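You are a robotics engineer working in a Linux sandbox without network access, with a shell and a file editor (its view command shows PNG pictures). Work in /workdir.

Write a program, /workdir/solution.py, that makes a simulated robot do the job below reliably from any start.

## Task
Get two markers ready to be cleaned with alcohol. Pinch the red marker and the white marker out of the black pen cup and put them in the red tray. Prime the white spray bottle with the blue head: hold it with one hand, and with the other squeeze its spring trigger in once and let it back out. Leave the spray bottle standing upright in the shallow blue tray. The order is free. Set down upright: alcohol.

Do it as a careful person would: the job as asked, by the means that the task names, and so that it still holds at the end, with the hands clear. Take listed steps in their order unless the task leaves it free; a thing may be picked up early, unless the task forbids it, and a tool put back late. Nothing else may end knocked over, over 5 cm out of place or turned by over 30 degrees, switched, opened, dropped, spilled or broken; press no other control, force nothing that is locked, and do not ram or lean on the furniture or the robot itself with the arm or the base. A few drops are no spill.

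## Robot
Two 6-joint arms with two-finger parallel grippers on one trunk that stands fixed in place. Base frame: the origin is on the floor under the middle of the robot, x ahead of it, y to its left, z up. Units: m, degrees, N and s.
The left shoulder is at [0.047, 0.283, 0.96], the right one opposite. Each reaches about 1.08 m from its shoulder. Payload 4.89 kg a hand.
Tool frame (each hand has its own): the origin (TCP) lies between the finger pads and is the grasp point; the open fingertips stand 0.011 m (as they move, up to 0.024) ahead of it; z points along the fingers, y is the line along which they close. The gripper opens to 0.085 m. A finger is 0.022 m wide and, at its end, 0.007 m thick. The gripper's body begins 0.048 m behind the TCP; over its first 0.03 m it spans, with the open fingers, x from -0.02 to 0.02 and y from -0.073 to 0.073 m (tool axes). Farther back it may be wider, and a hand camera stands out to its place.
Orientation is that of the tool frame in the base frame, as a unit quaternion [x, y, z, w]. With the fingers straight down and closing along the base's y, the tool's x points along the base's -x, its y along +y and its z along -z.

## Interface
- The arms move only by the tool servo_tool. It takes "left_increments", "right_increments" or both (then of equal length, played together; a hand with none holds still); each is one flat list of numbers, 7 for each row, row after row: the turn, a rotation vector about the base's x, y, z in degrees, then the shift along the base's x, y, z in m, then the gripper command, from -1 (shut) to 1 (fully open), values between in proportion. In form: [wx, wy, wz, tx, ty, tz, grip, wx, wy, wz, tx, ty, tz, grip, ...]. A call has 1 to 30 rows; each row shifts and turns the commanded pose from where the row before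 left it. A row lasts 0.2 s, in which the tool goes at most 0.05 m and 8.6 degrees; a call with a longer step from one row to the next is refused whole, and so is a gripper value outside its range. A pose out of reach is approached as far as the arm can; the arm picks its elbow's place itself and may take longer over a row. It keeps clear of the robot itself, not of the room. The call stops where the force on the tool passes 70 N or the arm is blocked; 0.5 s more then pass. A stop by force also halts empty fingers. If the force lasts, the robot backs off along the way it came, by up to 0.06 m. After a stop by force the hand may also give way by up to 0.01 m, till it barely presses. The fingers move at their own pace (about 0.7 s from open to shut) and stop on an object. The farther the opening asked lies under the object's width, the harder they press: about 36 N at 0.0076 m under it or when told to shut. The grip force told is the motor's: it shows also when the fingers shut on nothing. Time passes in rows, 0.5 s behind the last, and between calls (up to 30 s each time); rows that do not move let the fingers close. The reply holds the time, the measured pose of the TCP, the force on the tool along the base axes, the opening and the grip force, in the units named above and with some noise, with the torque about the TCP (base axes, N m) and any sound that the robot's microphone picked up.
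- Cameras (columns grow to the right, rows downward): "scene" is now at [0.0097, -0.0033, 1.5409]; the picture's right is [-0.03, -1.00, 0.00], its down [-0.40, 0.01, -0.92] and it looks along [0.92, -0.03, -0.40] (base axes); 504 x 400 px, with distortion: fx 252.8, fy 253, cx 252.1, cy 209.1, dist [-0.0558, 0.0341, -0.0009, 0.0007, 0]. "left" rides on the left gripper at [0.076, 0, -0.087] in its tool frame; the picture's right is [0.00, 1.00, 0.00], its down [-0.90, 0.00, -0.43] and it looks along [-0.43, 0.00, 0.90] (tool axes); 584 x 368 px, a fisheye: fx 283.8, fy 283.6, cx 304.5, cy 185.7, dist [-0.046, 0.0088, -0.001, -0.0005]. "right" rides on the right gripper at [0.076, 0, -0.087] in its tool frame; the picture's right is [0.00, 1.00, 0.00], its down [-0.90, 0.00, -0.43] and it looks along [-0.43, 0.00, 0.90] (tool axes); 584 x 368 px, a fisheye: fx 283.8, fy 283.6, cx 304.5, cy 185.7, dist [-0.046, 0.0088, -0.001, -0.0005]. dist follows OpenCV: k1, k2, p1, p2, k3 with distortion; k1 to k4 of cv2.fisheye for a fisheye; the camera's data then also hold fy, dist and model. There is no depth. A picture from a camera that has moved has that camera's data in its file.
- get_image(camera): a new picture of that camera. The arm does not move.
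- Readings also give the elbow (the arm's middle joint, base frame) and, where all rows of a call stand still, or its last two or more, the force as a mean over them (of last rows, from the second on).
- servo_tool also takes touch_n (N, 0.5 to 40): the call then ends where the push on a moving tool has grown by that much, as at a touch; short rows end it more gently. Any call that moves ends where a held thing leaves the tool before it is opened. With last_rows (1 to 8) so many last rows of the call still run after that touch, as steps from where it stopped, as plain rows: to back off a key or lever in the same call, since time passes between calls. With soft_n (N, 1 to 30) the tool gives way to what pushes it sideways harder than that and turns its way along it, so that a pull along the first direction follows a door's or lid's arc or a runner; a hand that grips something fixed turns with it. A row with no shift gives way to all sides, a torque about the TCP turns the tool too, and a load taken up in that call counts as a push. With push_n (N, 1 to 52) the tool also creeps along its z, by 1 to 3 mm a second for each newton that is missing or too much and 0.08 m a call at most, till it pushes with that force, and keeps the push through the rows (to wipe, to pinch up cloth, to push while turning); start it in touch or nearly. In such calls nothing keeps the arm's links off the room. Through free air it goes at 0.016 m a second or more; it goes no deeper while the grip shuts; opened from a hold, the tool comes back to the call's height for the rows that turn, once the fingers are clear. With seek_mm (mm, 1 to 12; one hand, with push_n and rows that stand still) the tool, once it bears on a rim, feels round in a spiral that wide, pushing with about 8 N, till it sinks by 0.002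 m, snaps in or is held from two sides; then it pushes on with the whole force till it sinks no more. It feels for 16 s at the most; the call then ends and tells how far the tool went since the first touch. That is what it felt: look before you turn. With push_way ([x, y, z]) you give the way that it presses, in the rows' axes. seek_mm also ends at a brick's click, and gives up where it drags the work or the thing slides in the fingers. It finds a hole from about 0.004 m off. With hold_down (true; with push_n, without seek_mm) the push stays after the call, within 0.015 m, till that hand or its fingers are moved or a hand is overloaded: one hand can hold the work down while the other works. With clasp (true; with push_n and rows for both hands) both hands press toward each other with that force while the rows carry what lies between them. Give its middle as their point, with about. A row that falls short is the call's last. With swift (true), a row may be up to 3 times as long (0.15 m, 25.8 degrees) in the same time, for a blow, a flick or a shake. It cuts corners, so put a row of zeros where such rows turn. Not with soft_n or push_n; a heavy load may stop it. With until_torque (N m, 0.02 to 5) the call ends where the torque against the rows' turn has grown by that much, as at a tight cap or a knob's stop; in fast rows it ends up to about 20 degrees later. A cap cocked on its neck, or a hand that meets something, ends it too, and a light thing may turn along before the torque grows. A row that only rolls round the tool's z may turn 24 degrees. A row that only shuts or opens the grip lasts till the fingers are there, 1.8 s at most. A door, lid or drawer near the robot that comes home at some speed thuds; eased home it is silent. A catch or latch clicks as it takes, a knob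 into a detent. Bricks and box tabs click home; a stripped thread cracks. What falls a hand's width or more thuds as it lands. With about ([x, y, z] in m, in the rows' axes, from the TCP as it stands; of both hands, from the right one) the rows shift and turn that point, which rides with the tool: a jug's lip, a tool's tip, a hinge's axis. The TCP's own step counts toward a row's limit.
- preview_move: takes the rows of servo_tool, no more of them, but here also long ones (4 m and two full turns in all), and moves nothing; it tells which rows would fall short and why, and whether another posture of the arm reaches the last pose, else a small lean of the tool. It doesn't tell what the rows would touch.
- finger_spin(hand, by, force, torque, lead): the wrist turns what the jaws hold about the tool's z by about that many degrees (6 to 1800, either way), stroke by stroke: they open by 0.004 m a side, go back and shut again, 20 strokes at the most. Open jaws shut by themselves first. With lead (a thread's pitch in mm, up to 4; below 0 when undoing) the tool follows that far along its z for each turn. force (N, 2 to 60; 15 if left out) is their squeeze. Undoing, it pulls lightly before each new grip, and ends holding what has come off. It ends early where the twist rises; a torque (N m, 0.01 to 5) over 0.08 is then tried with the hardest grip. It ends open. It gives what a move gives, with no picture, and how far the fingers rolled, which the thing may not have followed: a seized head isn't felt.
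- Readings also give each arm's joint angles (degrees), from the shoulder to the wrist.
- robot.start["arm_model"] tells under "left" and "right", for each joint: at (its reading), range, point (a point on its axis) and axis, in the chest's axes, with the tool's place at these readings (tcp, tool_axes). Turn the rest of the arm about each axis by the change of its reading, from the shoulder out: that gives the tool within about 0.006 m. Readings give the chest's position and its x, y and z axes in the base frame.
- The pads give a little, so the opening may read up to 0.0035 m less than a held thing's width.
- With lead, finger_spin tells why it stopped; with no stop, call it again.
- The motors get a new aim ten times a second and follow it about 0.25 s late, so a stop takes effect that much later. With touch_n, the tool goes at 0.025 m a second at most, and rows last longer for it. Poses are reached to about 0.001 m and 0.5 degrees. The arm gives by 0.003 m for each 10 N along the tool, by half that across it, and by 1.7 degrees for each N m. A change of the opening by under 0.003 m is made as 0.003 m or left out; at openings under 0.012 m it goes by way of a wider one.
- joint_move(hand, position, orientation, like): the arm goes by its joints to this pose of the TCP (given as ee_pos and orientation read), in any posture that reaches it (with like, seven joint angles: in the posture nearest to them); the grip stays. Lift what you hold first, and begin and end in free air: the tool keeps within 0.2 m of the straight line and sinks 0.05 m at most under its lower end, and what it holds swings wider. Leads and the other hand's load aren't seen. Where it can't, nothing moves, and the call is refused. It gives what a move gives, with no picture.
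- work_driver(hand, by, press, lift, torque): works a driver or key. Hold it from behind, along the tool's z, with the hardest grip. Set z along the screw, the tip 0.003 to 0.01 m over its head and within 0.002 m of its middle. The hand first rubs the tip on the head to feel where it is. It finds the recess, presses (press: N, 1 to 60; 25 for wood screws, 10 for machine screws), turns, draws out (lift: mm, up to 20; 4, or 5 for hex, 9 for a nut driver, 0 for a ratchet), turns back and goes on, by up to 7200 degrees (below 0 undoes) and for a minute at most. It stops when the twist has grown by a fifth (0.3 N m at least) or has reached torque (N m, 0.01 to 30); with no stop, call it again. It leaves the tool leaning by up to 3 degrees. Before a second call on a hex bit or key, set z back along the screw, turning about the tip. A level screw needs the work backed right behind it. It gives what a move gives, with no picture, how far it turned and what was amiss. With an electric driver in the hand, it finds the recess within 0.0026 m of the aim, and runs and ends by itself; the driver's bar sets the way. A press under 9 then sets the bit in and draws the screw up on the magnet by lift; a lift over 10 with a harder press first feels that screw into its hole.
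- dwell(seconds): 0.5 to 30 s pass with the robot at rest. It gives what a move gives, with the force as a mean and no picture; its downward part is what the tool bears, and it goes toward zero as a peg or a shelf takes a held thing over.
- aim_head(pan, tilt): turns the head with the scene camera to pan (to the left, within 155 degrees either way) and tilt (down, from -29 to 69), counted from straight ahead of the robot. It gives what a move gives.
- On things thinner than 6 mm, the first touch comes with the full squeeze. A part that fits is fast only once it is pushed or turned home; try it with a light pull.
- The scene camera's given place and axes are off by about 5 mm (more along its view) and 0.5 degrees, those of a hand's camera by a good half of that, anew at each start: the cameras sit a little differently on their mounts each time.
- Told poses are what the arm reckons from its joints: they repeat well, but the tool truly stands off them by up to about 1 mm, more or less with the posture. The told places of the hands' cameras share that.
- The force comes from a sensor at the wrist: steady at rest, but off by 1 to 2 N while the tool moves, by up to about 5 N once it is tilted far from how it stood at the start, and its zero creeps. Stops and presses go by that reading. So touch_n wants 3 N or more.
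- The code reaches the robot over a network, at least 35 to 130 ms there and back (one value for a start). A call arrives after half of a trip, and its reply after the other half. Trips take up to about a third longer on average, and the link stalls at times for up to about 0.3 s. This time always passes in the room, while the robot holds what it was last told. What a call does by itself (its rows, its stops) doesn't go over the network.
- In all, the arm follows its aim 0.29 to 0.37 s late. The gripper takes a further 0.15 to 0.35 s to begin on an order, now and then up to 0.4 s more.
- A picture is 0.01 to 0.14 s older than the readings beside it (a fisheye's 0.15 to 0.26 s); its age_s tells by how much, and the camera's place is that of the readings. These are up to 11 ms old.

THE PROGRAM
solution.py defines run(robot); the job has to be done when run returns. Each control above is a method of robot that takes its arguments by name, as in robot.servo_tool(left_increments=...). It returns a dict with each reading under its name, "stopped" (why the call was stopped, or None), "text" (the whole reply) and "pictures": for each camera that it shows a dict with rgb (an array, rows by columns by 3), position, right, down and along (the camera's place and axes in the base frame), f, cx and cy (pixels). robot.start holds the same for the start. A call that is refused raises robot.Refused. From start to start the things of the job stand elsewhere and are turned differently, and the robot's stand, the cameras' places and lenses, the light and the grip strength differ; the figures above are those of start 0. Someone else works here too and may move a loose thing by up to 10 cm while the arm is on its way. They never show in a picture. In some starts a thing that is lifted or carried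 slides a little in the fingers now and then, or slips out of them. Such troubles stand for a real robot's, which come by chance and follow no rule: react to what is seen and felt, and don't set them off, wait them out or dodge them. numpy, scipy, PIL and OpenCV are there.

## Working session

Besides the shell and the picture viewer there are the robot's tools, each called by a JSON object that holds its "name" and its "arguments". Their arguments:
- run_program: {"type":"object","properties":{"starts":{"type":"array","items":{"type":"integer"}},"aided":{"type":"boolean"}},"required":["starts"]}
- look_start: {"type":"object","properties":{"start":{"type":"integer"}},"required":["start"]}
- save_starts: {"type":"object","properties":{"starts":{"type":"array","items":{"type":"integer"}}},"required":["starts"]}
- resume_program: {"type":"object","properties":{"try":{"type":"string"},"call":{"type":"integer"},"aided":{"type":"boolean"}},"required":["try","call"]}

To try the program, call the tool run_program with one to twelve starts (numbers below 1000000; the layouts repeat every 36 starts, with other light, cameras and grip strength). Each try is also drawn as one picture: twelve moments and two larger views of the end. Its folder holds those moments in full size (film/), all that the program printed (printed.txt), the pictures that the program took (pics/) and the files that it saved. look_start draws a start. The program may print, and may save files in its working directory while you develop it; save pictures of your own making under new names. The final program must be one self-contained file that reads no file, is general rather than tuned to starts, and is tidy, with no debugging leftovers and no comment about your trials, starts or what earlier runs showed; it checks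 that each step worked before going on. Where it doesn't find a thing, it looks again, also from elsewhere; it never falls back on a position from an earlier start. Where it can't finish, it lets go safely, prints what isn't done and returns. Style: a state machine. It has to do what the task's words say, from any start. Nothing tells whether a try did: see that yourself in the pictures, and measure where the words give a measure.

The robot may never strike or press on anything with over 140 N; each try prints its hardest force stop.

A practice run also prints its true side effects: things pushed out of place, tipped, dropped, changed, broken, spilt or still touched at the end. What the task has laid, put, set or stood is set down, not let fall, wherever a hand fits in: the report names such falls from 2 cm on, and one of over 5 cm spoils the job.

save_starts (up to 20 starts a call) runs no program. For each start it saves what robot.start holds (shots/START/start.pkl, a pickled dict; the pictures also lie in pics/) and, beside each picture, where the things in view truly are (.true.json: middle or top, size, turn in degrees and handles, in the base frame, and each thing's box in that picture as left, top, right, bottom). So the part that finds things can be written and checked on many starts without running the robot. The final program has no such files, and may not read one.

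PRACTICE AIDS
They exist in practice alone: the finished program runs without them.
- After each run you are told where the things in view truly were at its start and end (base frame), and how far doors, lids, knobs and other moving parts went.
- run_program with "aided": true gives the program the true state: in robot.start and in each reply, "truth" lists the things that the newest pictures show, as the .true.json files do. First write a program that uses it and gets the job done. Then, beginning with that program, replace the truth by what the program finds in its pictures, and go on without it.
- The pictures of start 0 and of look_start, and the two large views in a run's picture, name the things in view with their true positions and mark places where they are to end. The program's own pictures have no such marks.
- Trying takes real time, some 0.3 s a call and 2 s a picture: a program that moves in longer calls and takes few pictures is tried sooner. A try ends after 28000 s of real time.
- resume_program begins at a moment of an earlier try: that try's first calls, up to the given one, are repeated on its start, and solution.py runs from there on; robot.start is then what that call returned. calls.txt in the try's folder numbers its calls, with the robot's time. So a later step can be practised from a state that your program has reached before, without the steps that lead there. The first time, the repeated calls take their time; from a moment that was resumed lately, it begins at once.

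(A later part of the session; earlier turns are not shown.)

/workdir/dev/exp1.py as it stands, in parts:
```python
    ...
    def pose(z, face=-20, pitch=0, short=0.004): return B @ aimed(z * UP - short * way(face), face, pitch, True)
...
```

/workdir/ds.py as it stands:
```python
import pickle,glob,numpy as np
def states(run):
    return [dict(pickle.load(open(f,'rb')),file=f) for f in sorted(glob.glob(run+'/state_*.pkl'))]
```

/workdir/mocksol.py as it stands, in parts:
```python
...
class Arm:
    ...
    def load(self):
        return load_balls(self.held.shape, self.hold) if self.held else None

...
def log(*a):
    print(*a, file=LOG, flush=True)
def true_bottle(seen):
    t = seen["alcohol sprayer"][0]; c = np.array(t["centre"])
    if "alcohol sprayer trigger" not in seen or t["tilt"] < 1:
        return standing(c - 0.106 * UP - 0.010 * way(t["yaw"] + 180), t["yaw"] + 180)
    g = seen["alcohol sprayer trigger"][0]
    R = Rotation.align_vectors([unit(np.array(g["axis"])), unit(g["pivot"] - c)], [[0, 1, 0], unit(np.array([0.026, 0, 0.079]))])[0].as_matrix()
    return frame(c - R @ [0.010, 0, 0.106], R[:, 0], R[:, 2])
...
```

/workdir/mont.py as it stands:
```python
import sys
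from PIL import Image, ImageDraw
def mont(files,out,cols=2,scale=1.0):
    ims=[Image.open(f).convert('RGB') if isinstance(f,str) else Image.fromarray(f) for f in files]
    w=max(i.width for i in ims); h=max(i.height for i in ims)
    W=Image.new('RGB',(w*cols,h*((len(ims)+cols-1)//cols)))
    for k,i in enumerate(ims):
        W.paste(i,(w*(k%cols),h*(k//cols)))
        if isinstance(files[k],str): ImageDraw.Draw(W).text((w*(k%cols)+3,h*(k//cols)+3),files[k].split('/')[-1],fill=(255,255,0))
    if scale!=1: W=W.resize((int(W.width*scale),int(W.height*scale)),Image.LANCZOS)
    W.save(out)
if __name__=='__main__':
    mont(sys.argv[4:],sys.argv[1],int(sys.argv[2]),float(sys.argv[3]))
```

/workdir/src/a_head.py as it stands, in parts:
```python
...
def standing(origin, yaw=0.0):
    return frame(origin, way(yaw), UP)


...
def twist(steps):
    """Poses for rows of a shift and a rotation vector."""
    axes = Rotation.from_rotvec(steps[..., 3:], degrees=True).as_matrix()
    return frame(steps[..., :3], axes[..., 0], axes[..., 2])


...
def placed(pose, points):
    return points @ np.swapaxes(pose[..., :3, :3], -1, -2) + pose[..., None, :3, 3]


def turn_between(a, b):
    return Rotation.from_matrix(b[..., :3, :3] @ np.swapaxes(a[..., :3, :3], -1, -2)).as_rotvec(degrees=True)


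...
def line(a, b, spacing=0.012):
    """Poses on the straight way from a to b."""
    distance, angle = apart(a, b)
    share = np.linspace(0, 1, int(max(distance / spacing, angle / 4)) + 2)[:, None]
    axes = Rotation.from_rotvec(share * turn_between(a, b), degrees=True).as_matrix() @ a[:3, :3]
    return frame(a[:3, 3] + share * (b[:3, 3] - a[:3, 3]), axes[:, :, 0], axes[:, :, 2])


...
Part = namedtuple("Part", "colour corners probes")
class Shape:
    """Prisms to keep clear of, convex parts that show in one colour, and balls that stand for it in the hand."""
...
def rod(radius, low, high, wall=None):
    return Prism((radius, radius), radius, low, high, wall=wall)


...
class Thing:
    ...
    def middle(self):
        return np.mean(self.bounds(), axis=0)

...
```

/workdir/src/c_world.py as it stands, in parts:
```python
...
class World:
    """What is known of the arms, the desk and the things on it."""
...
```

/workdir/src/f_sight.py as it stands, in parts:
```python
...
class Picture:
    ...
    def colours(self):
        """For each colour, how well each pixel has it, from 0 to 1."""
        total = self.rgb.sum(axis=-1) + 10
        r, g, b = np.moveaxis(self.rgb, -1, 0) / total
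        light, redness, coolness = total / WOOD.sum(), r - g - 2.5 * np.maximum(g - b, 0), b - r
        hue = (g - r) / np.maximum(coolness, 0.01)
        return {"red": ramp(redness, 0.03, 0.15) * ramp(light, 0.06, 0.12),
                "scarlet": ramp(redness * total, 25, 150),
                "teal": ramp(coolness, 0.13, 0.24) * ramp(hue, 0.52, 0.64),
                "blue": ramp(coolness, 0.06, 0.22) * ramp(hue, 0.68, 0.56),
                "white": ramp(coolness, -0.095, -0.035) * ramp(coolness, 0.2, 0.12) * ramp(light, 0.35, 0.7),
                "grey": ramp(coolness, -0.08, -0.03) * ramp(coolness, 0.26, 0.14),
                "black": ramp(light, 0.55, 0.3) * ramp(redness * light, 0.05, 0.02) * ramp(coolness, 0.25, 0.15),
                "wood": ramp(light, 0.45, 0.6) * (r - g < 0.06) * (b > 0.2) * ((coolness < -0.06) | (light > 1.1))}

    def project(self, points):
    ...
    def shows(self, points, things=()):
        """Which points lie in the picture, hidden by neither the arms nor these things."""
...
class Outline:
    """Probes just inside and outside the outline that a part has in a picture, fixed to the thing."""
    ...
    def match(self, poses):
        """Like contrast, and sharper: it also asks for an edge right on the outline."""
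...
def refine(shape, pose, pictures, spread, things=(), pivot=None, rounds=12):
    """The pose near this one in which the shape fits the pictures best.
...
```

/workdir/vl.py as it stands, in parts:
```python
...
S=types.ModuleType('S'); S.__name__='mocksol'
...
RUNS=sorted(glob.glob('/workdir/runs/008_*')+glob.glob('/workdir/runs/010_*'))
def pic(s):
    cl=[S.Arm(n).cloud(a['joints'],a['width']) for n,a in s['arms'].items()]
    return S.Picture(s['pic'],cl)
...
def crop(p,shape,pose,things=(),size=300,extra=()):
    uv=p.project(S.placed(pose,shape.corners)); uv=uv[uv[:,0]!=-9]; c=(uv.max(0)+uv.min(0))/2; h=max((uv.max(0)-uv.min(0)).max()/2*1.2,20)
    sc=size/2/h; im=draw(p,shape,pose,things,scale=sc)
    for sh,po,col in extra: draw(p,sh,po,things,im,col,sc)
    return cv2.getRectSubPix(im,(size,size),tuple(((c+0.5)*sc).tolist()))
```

View /workdir/v/a.png

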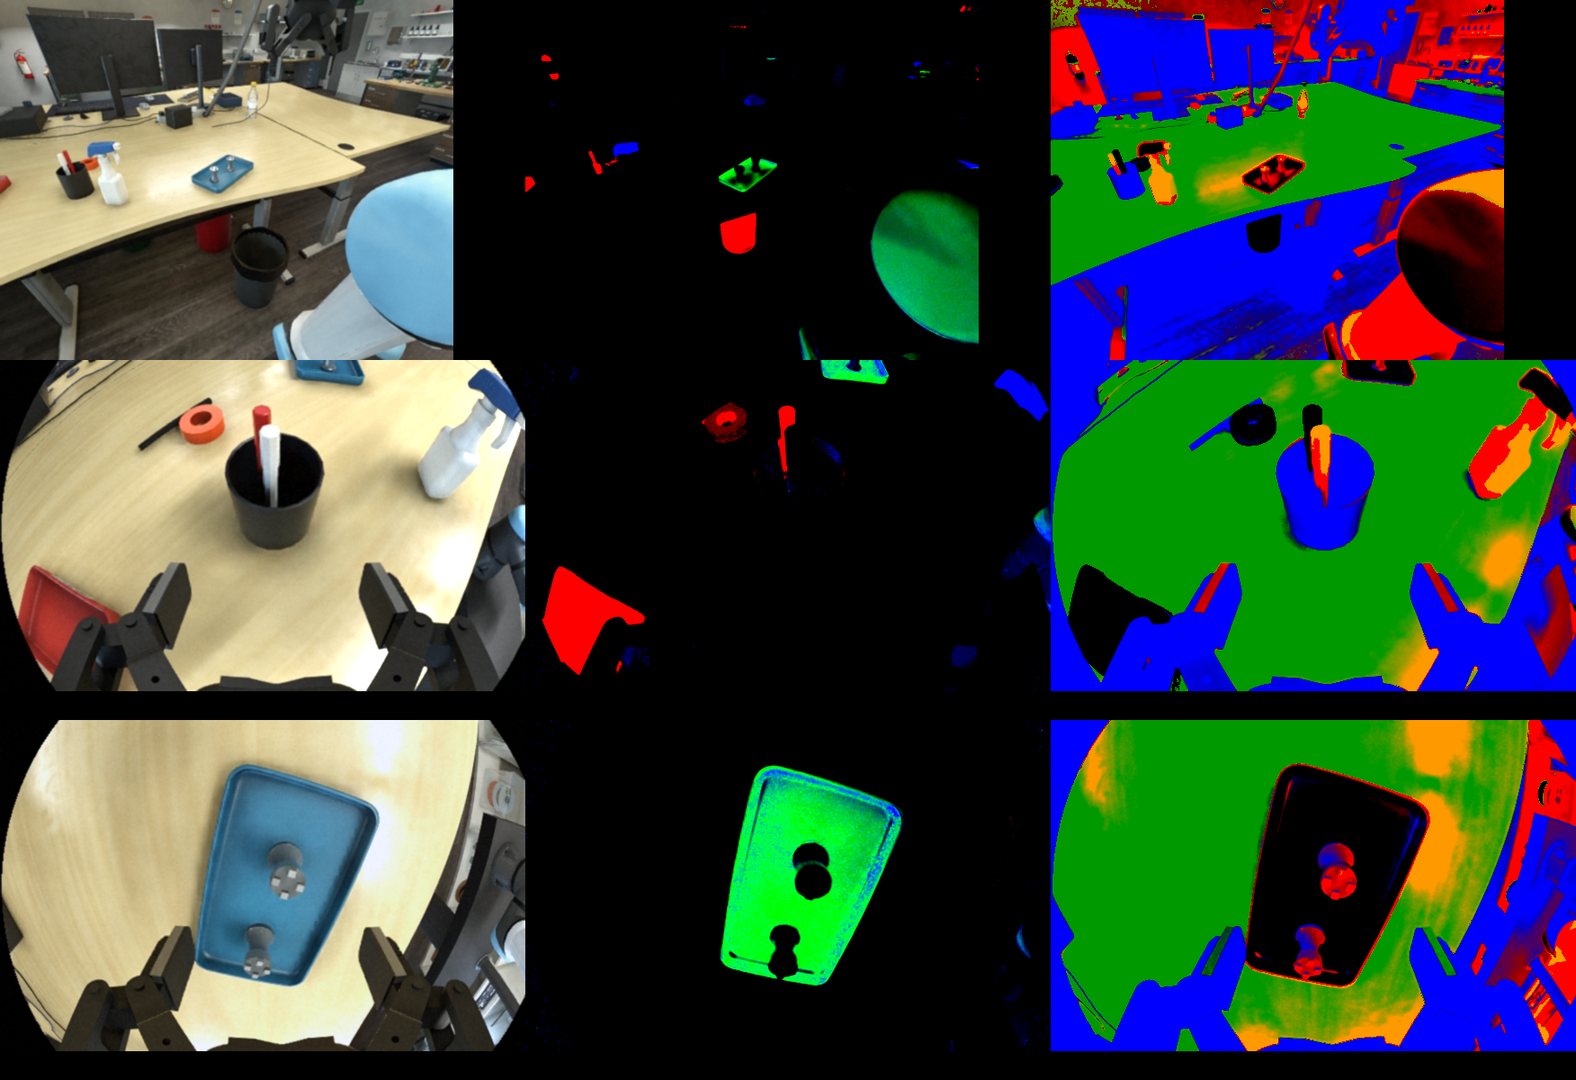

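```bash
cd /workdir && sed -i 's/ramp(coolness, 0.13, 0.24) \* ramp(hue, 0.52, 0.64)/ramp(coolness, 0.10, 0.22) * ramp(hue, 0.42, 0.54)/' src/f_sight.py && cat >> vl.py <<'EOF'
def steps(run):
    """states labelled with the job state they were taken in"""
    lab={};cur=''
    import re
    for l in open(run+'/log.txt'):
        if l.startswith('=='): cur=l[3:].strip(); idx=len(lab)
        m=re.match(r'\s+\[(\d+)\] get_image',l)
        if m: lab[int(m.group(1))]=(cur,idx)
    groups={}
    for s in ds.states(run): groups.setdefault(lab[s['n']],[]).append(s)
    return [(k[0],v) for k,v in groups.items()]
def world_of(s):
    w=S.World()
    for t in [w.bottle,w.cup,w.red_tray,w.blue_tray,*w.markers]: t.pose=s['things'][t.name]
    w.figures=[S.Thing('figure',S.FIGURE,S.standing(np.array([*t['centre'][:2],1.054]))) for t in s['seen'].get('wet resin figure',[])]
    return w
def solid(w,without): return [t for t in [w.bottle,w.cup,w.red_tray,w.blue_tray,*w.markers,*w.figures] if t.pose is not None and t not in without]
def err(a,b): return np.append(1000*(a[:3,3]-b[:3,3]),S.turn_between(b,a))
EOF
cat > ev1.py <<'EOF'
from vl import *
import mont,sys
rng=np.random.default_rng(1); R={}; ims=[]
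FLAT=[.008,.008,0,0,0,5]; ROUND=[.006,.006,0,0,0,0]
def test(name,run,t,w,ss,spread,show=False):
    P=[pic(s) for s in ss]; t0=time.time()
    start=S.standing(t.place)@S.twist(rng.normal(size=6)*0.6*np.array(spread))@np.linalg.inv(S.standing(t.place))@t.pose
    f=S.refine(t.shape,start,P,spread,solid(w,[t])); e=err(f.pose,t.pose)
    R.setdefault(name,[]).append([*e,f.score,f.shown,time.time()-t0,int(run.split('start')[1])])
    if show: ims.append(crop(P[0],t.shape,f.pose,solid(w,[t])))
for k,run in enumerate(RUNS):
    G=steps(run)
    if len(G)<4: continue
    g=[v for n,v in G if n=='pinch_marker'][0]; w=world_of(g[3]); sh=k in(0,5,14)
    test('red tray',run,w.red_tray,w,g[:1],FLAT,sh); test('cup',run,w.cup,w,g[1:3],ROUND,sh)
    test('white',run,w.markers[0],w,g[1:3],ROUND,sh); test('red',run,w.markers[1],w,g[1:3],ROUND,sh)
    g=[v for n,v in G if n=='take_bottle'][0]; w=world_of(g[4])
    test('blue tray',run,w.blue_tray,w,g[:2],FLAT,sh)
    for i,f in enumerate(w.figures): test('figure',run,f,w,g[:2],ROUND,sh and i==0)
    test('bottle',run,w.bottle,w,g[2:4],[.008,.008,0,0,0,8],sh)
np.set_printoptions(precision=2,suppress=True,linewidth=200)
for k,v in R.items():
    v=np.array(v); print(k,len(v),'rms',np.sqrt((v[:,:6]**2).mean(0)),'max',np.abs(v[:,:6]).max(0),'score',np.percentile(v[:,6],[0,50,100]),'shown',np.percentile(v[:,7],[0,50]),'t',v[:,8].mean().round(2))
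mont.mont(ims,'v/a.png',7,0.85)
pickle.dump(R,open('R.pkl','wb'))
EOF
python3 ev1.py
```

```text
red tray 23 rms [2.81 1.86 0.   0.   0.   0.32] max [5.52 4.37 0.   0.   0.   0.77] score [0.5  0.76 0.85] shown [0.88 1.  ] t 0.07
cup 23 rms [1.87 1.8  0.   0.   0.   0.  ] max [4.2 3.9 0.  0.  0.  0. ] score [0.4  0.54 0.67] shown [0.74 0.89] t 0.09
white 23 rms [1.38 1.74 0.   0.   0.   0.  ] max [2.9  3.32 0.   0.   0.   0.  ] score [0.55 0.64 0.73] shown [0.62 0.67] t 0.1
red 23 rms [1.54 1.71 0.   0.   0.   0.  ] max [3.5  3.55 0.   0.   0.   0.  ] score [0.23 0.3  0.39] shown [0.43 0.63] t 0.11
blue tray 23 rms [2.34 2.23 0.   0.   0.   0.58] max [6.49 4.42 0.   0.   0.   1.16] score [0.43 0.64 0.81] shown [0.77 0.92] t 0.12
figure 46 rms [1.62 2.07 0.   0.   0.   0.  ] max [3.63 7.28 0.   0.   0.   0.  ] score [0.32 0.46 0.57] shown [0.85 1.  ] t 0.12
bottle 23 rms [2.37 2.7  0.   0.   0.   4.05] max [6.14 7.48 0.   0.   0.   8.71] score [0.31 0.42 0.55] shown [0.76 1.  ] t 0.27
```

View /workdir/v/a.png

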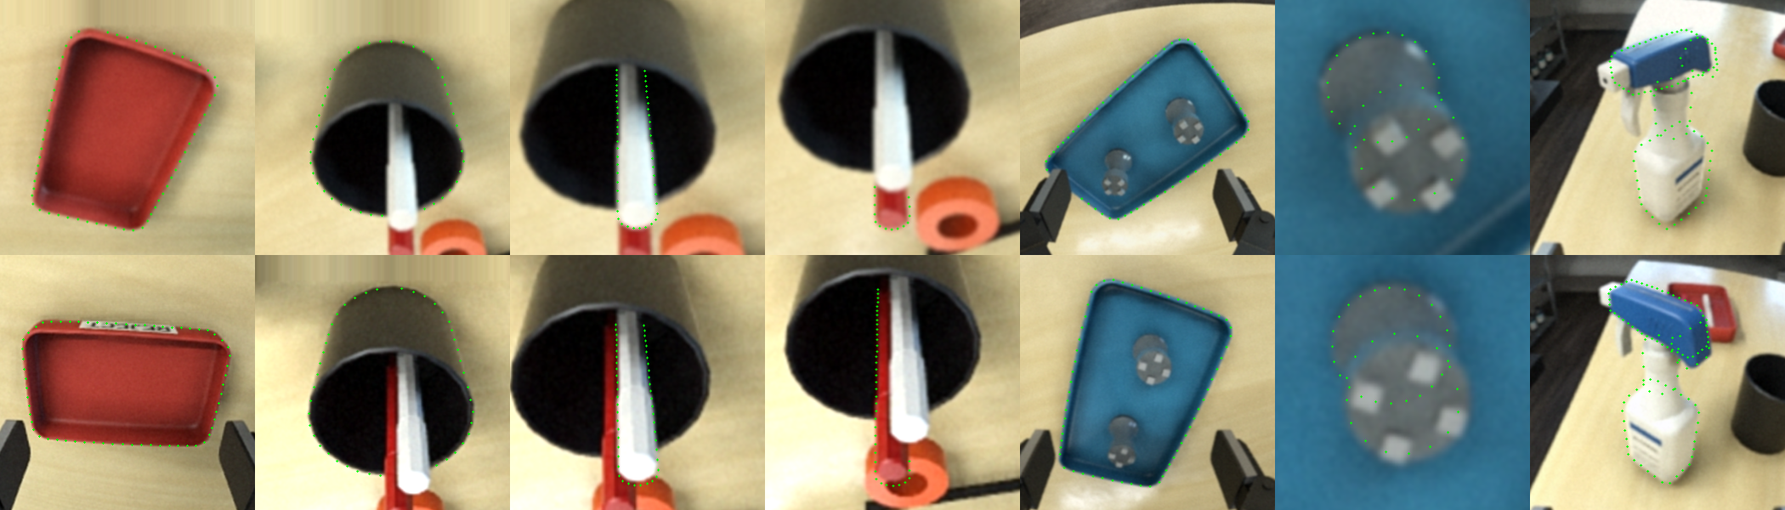

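```bash
cd /workdir && cat > cal.py <<'EOF'
from vl import *
import sys
def camframe(p):
    C=np.eye(4); C[:3,:3]=p.axes; C[:3,3]=p.position; return C
def items(run):
    out={'left':[],'right':[]}
    G=steps(run); g0=[v for n,v in G if n=='pinch_marker'][0]; w0=world_of(g0[3])
    for n,g in G:
        for i,s in enumerate(g):
            if s['camera']=='scene' or s['arms'][s['camera']]['held']: continue
            w=world_of(s); p=pic(s)
            if g is g0: w=w0
            else:
                for m in w.markers: m.pose=None
            if 'alcohol sprayer' in [t['name'] for t in s['truth']]: w.bottle.pose=S.true_bottle(s['seen'])
            for t in solid(w,[]):
                if 0.17<np.linalg.norm(t.middle-p.position)<0.55 and p.shows(t.middle[None])[0]: out[s['camera']].append((p,t,solid(w,[t])))
    return out
def calibrate(its):
    spread=np.array([.003,.003,.003,.3,.3,.3]); rng=np.random.default_rng(0); mean=np.zeros(6); cov=np.eye(6)
    O=[(camframe(p),t.pose,S.Outline(p,part,t.pose,th)) for p,t,th in its for part in t.shape.parts]; O=[o for o in O if len(o[2].probes)]
    n=sum(len(o[2].probes) for o in O)
    for r in range(22):
        st=rng.multivariate_normal(mean,cov,100); T=S.twist(st*spread)
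        sc=sum(o.match(C@T@np.linalg.inv(C)@pose) for C,pose,o in O)/n
        best=st[np.argsort(-sc)[:14]]; cov=0.3*cov+0.7*(best-mean).T@(best-mean)/14; mean=best.mean(0)
    s0=sum(o.match(pose[None]) for C,pose,o in O)[0]/n
    return mean*spread,s0,sc.max(),len(its)
if __name__=='__main__':
    out={}
    np.set_printoptions(precision=2,suppress=True,linewidth=200)
    for run in RUNS[int(sys.argv[1])::2]:
        if len(steps(run))<4: continue
        for cam,its in items(run).items():
            if len(its)<8: continue
            v,s0,s1,n=calibrate(its); out[run,cam]=v
            print(run[14:],cam,v*[1000,1000,1000,1,1,1],'%.2f %.2f'%(s0,s1),n,flush=True)
    pickle.dump(out,open(f'cal{sys.argv[1]}.pkl','wb'))
EOF
export OMP_NUM_THREADS=1; (python3 cal.py 0 > m1.txt & python3 cal.py 1 > m2.txt; wait); cat m1.txt m2.txt
```

```text
008_start0 left [-1.8   1.18  3.98  0.52  0.46  0.44] 0.54 0.58 23
008_start0 right [-0.54 -3.13  1.35 -0.25 -0.56  0.02] 0.38 0.51 17
008_start13 left [ 1.95  1.47  2.18  0.08 -0.11  0.02] 0.45 0.52 62
008_start13 right [ 1.14 -1.27  2.72  0.15  0.02 -0.21] 0.40 0.48 39
008_start15 left [ 1.38 -1.44  4.    0.03 -0.24 -0.25] 0.44 0.52 37
008_start15 right [ 3.11 -1.12  3.5  -0.07 -0.19 -0.03] 0.46 0.54 31
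008_start3 left [-3.   -5.32  0.15 -0.56  0.2   0.13] 0.40 0.51 31
008_start3 right [ 0.93 -1.59  5.31  0.31  0.28 -0.17] 0.36 0.49 30
008_start6 left [ 0.74 -3.14  3.28 -0.05 -0.15  0.02] 0.41 0.50 30
008_start6 right [-2.23  3.4   1.91  0.76 -0.08  0.34] 0.40 0.46 36
008_start8 left [-1.36 -0.12  0.91 -0.22  0.03 -0.09] 0.50 0.54 50
008_start8 right [ 3.29  4.    2.8   0.05 -0.11  0.23] 0.34 0.46 25
010_start38 left [ 1.71  1.7   4.96 -0.16 -0.18 -0.28] 0.39 0.58 34
010_start38 right [ 1.9  -2.64  8.62 -0.13 -0.57 -0.47] 0.44 0.51 20
010_start46 left [-0.36  1.   -1.14  0.28 -0.48 -0.18] 0.39 0.52 56
010_start46 right [ 0.16 -1.05 -0.69  0.55 -0.2   0.18] 0.45 0.55 20
010_start48 right [ 0.05 -0.75 -1.    0.09 -0.03  0.08] 0.45 0.47 88
010_start54 left [-2.08 -0.14  7.04  0.06 -0.09 -0.34] 0.39 0.58 34
010_start54 right [ 0.32 -0.64  5.71  0.16  0.1  -0.15] 0.46 0.57 29
010_start56 left [ 0.25 -0.87  6.43  0.27 -0.07  0.32] 0.45 0.59 35
010_start56 right [ 1.63 -2.05 -4.14 -0.33 -0.03  0.07] 0.45 0.53 24
008_start10 left [-0.54  0.41  3.95  0.36 -0.1  -0.27] 0.50 0.58 42
008_start10 right [-2.52  2.01 -0.07  0.05  0.47 -0.11] 0.50 0.53 34
008_start14 left [-0.57 -0.44  3.38 -0.34 -0.09 -0.15] 0.38 0.46 39
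008_start14 right [ 2.67 -0.21 12.42 -0.06 -0.15 -0.31] 0.35 0.54 19
008_start16 left [-0.28 -0.29 -2.31  0.25 -0.02  0.3 ] 0.48 0.57 29
008_start16 right [ 0.12 -3.17  0.87 -0.39  0.27  0.41] 0.47 0.54 23
008_start5 left [ 1.22 -2.53  8.89 -0.44 -0.44  0.14] 0.38 0.50 34
008_start5 right [-3.12  2.84  1.64  0.4  -0.12  0.26] 0.35 0.47 29
008_start7 left [-1.83 -6.43  7.96 -0.2  -0.19  0.19] 0.30 0.51 52
008_start7 right [ 1.03 -0.13  1.8  -0.07 -0.27  0.24] 0.53 0.55 28
008_start9 left [ 0.1   0.31  2.82  0.51 -0.17 -0.09] 0.48 0.56 25
008_start9 right [ 0.12  0.46  0.29  0.3  -0.24  0.08] 0.45 0.48 22
010_start40 left [-1.59 -0.63  6.58  0.64  0.05 -0.02] 0.36 0.51 55
010_start40 right [-0.47 -2.32  0.49 -0.38 -0.19 -0.47] 0.43 0.49 26
010_start45 left [ 2.67  0.76  1.58  0.28 -0.06  0.19] 0.47 0.60 25
010_start45 right [-0.62 -2.04  1.67  0.11  0.01  0.28] 0.46 0.56 24
010_start47 left [-0.39 -1.26  8.63  0.33 -0.15  0.12] 0.37 0.52 46
010_start47 right [ 4.64 -4.7   4.65 -0.42 -0.68  0.12] 0.51 0.62 19
010_start49 left [-0.27 -0.06 -4.08 -0.06 -0.32  0.07] 0.45 0.54 46
010_start49 right [-1.58 -2.02 -0.88  0.2   0.   -0.1 ] 0.40 0.56 18
010_start55 left [ 0.85  2.33 -0.64  0.37  0.06 -0.32] 0.54 0.58 27
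010_start55 right [ 3.43  0.04  1.45  0.13 -0.53  0.56] 0.41 0.51 43
010_start57 left [-2.42 -3.27 -1.74 -0.08 -0.09 -0.04] 0.32 0.52 37
010_start57 right [-0.17 -5.56 10.06 -0.01  0.32 -0.11] 0.32 0.55 31
```

```bash
cd /workdir && cat >> vl.py <<'EOF'
def camframe(p):
    C=np.eye(4); C[:3,:3]=p.axes; C[:3,3]=p.position; return C
def correct(p,v):
    C=camframe(p)@np.linalg.inv(S.twist(np.asarray(v))); p.axes,p.position=C[:3,:3],C[:3,3]; return p
CAL={**pickle.load(open('/workdir/cal0.pkl','rb')),**pickle.load(open('/workdir/cal1.pkl','rb'))}
EOF
python3 - <<'EOF'
import sys; sys.path.insert(0,'/workdir')
from vl import *
import mont
ims=[]
for r in ('010_start38','010_start54','008_start9'):
    run='/workdir/runs/'+r; s=[v for n,v in steps(run) if n=='pinch_marker'][0][0]; p=correct(pic(s),CAL[run,s['camera']]*[1,1,1,1,1,1]); T=s['arms'][s['camera']]['pose']; print(s['arms'][s['camera']]['width'])
    sc=4; im=cv2.resize((255*(np.clip(p.rgb,0,255)/255)**0.7).astype(np.uint8),None,fx=sc,fy=sc,interpolation=cv2.INTER_CUBIC)
    for sg in(-1,1):
        V=np.array([[x,sg*y,z] for x in(-.011,.011) for y in(.0425,.0495) for z in(-.0265,.011)]); U=(p.project(S.placed(T,V))+0.5)*sc-0.5
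        for i in range(8):
            for j in range(i):
                if bin(i^j).count('1')==1: cv2.line(im,tuple(U[i].astype(int).tolist()),tuple(U[j].astype(int).tolist()),(0,255,0),1)
    ims+= [im[200*sc:368*sc,70*sc:240*sc],im[200*sc:368*sc,370*sc:540*sc]]
mont.mont(ims[:4]+ims[4:],'/workdir/v/a.png',3,0.85)
EOF
```

```text
0.0851
0.0852
0.0851
```

View /workdir/v/a.png

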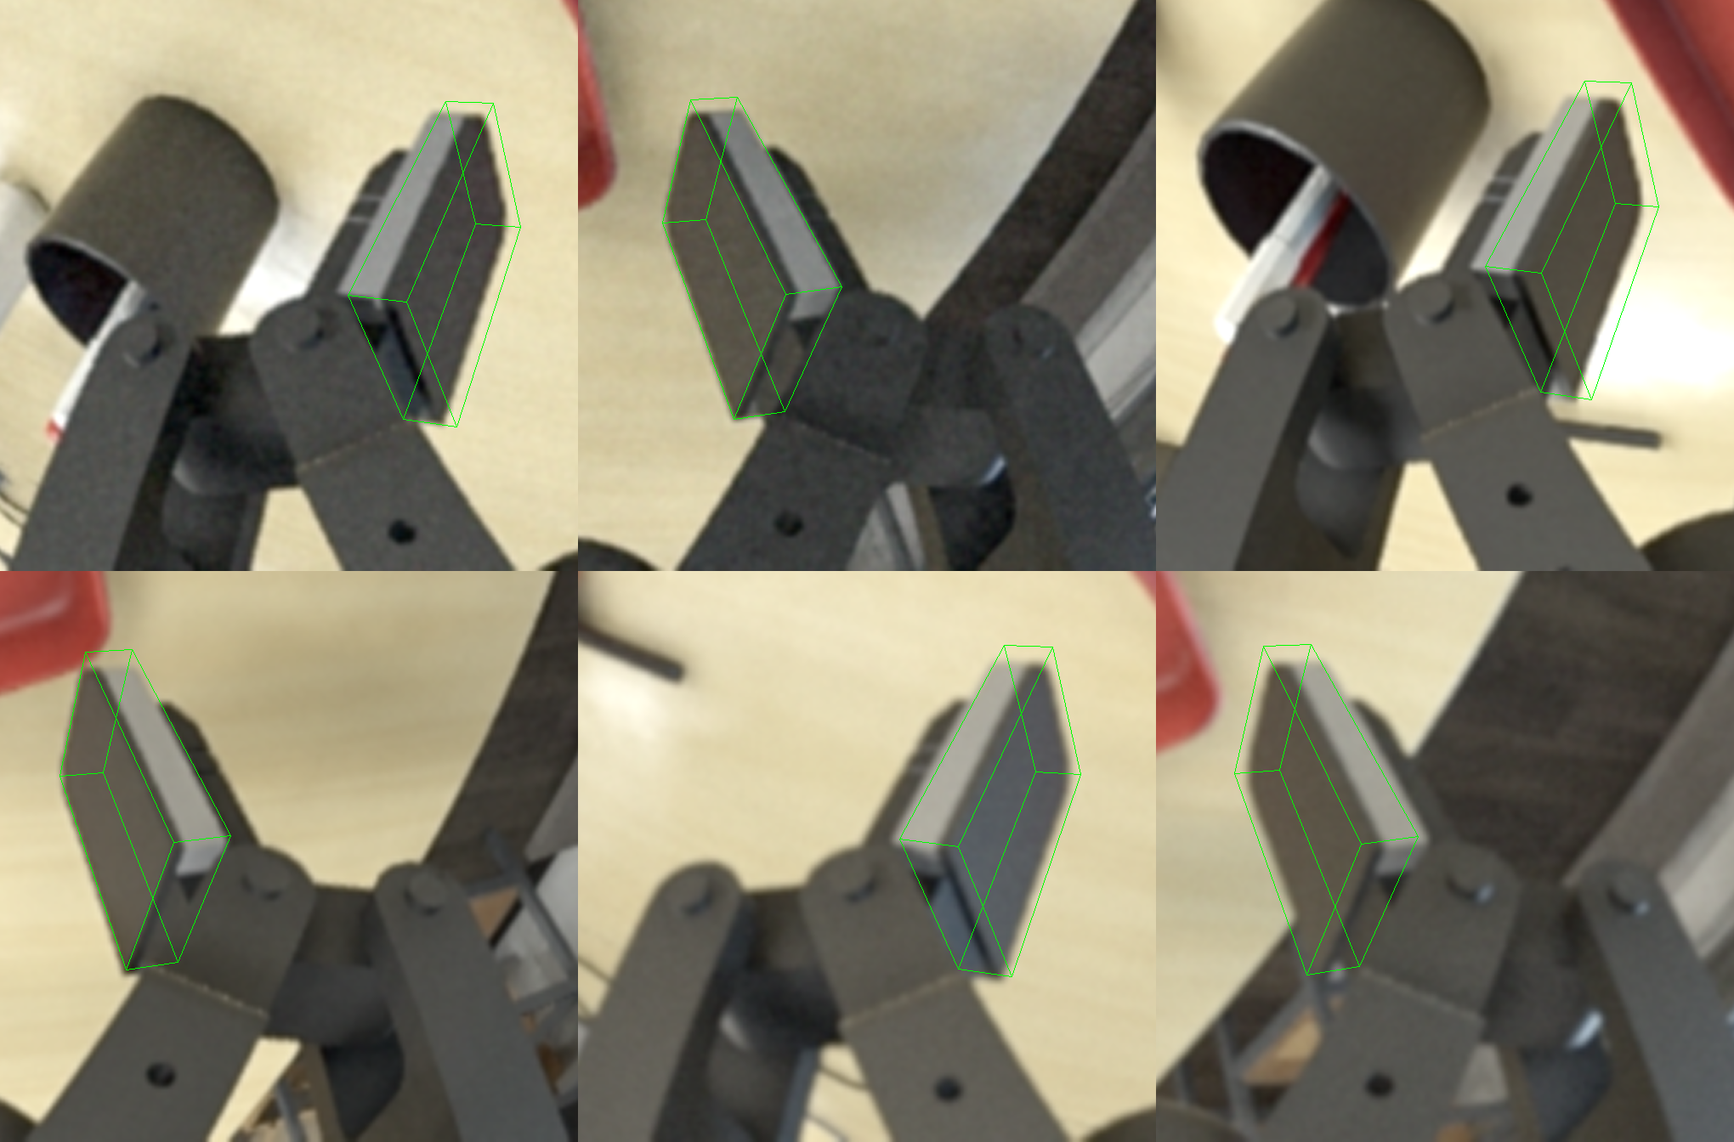

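```bash
cd /workdir && cat > cal2.py <<'EOF'
from vl import *
import copy,sys
def fingers(y=0.0433,tip=0.009,xh=0.011,th=0.0015):
    return S.Shape([S.rod(0.01,0,0.01)],[S.Part('black',np.array([[x,sg*yy,z] for x in(-xh,xh) for yy in(y,y+th) for z in(tip-0.0375,tip)]),48) for sg in(-1,1)])
def toolpics(run,cam,n=2):
    out=[]
    for s in ds.states(run):
        a=s['arms'].get(s['camera'])
        if s['camera']==cam and a['width']>0.084:
            p=pic(s); C=np.linalg.inv(a['pose'])@camframe(p); p.axes,p.position=C[:3,:3],C[:3,3]; p.radii=p.radii*0; p.centres=p.centres+10; out.append(p)
            if len(out)==n: break
    return out
def finger_cal(P,F,roll=0.3):
    C=camframe(P[0]); f=S.refine(F,np.eye(4),P,[.003,.003,.005,0,0,roll],pivot=C,rounds=16)
    D=np.linalg.inv(C)@f.pose@C
    return np.append(D[:3,3],S.turn_between(np.eye(4),D)),f.score
if __name__=='__main__':
    np.set_printoptions(precision=2,suppress=True,linewidth=200)
    K=sorted(CAL); PP={k:toolpics(*k) for k in K}
    for kw in [dict(),dict(th=0.006),dict(xh=0.0105)]:
        F=fingers(**kw); V=[];D=[];sc=[]
        for k in K:
            v,s=finger_cal(PP[k],F); V.append(v); sc.append(s)
            pt=np.array([[0,0.0,0.26]]); D.append(np.append((S.placed(S.twist(v),pt)-S.placed(S.twist(CAL[k]),pt))[0]*1000,v[5]-CAL[k][5]))
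        V=np.array(V)*[1000,1000,1000,1,1,1]; D=np.array(D)
        print(kw,'mean',V.mean(0),'sd',V.std(0),'| diff mean',D.mean(0),'sd',D.std(0),'max',np.abs(D-D.mean(0)).max(0),'score',np.percentile(sc,[0,50]))
EOF
python3 cal2.py
```

```text
{} mean [-0.04 -1.13  3.77  0.    0.   -0.01] sd [1.55 1.78 3.46 0.   0.   0.12] | diff mean [ 0.26  0.02  0.94 -0.02] sd [0.7  0.8  1.19 0.19] max [1.64 1.82 3.54 0.37] score [0.57 0.67]
{'th': 0.006} mean [-0.29  0.83  6.08  0.   -0.    0.03] sd [1.7  2.81 3.95 0.   0.   0.17] | diff mean [0.01 1.99 3.25 0.02] sd [0.92 2.49 3.06 0.23] max [2.76 6.41 7.46 0.61] score [0.32 0.4 ]
{'xh': 0.0105} mean [-0.03 -1.22  3.66  0.    0.    0.01] sd [1.54 1.81 3.48 0.   0.   0.12] | diff mean [ 0.27 -0.06  0.83 -0.01] sd [0.72 0.8  1.15 0.21] max [1.71 2.15 2.97 0.44] score [0.61 0.68]
```

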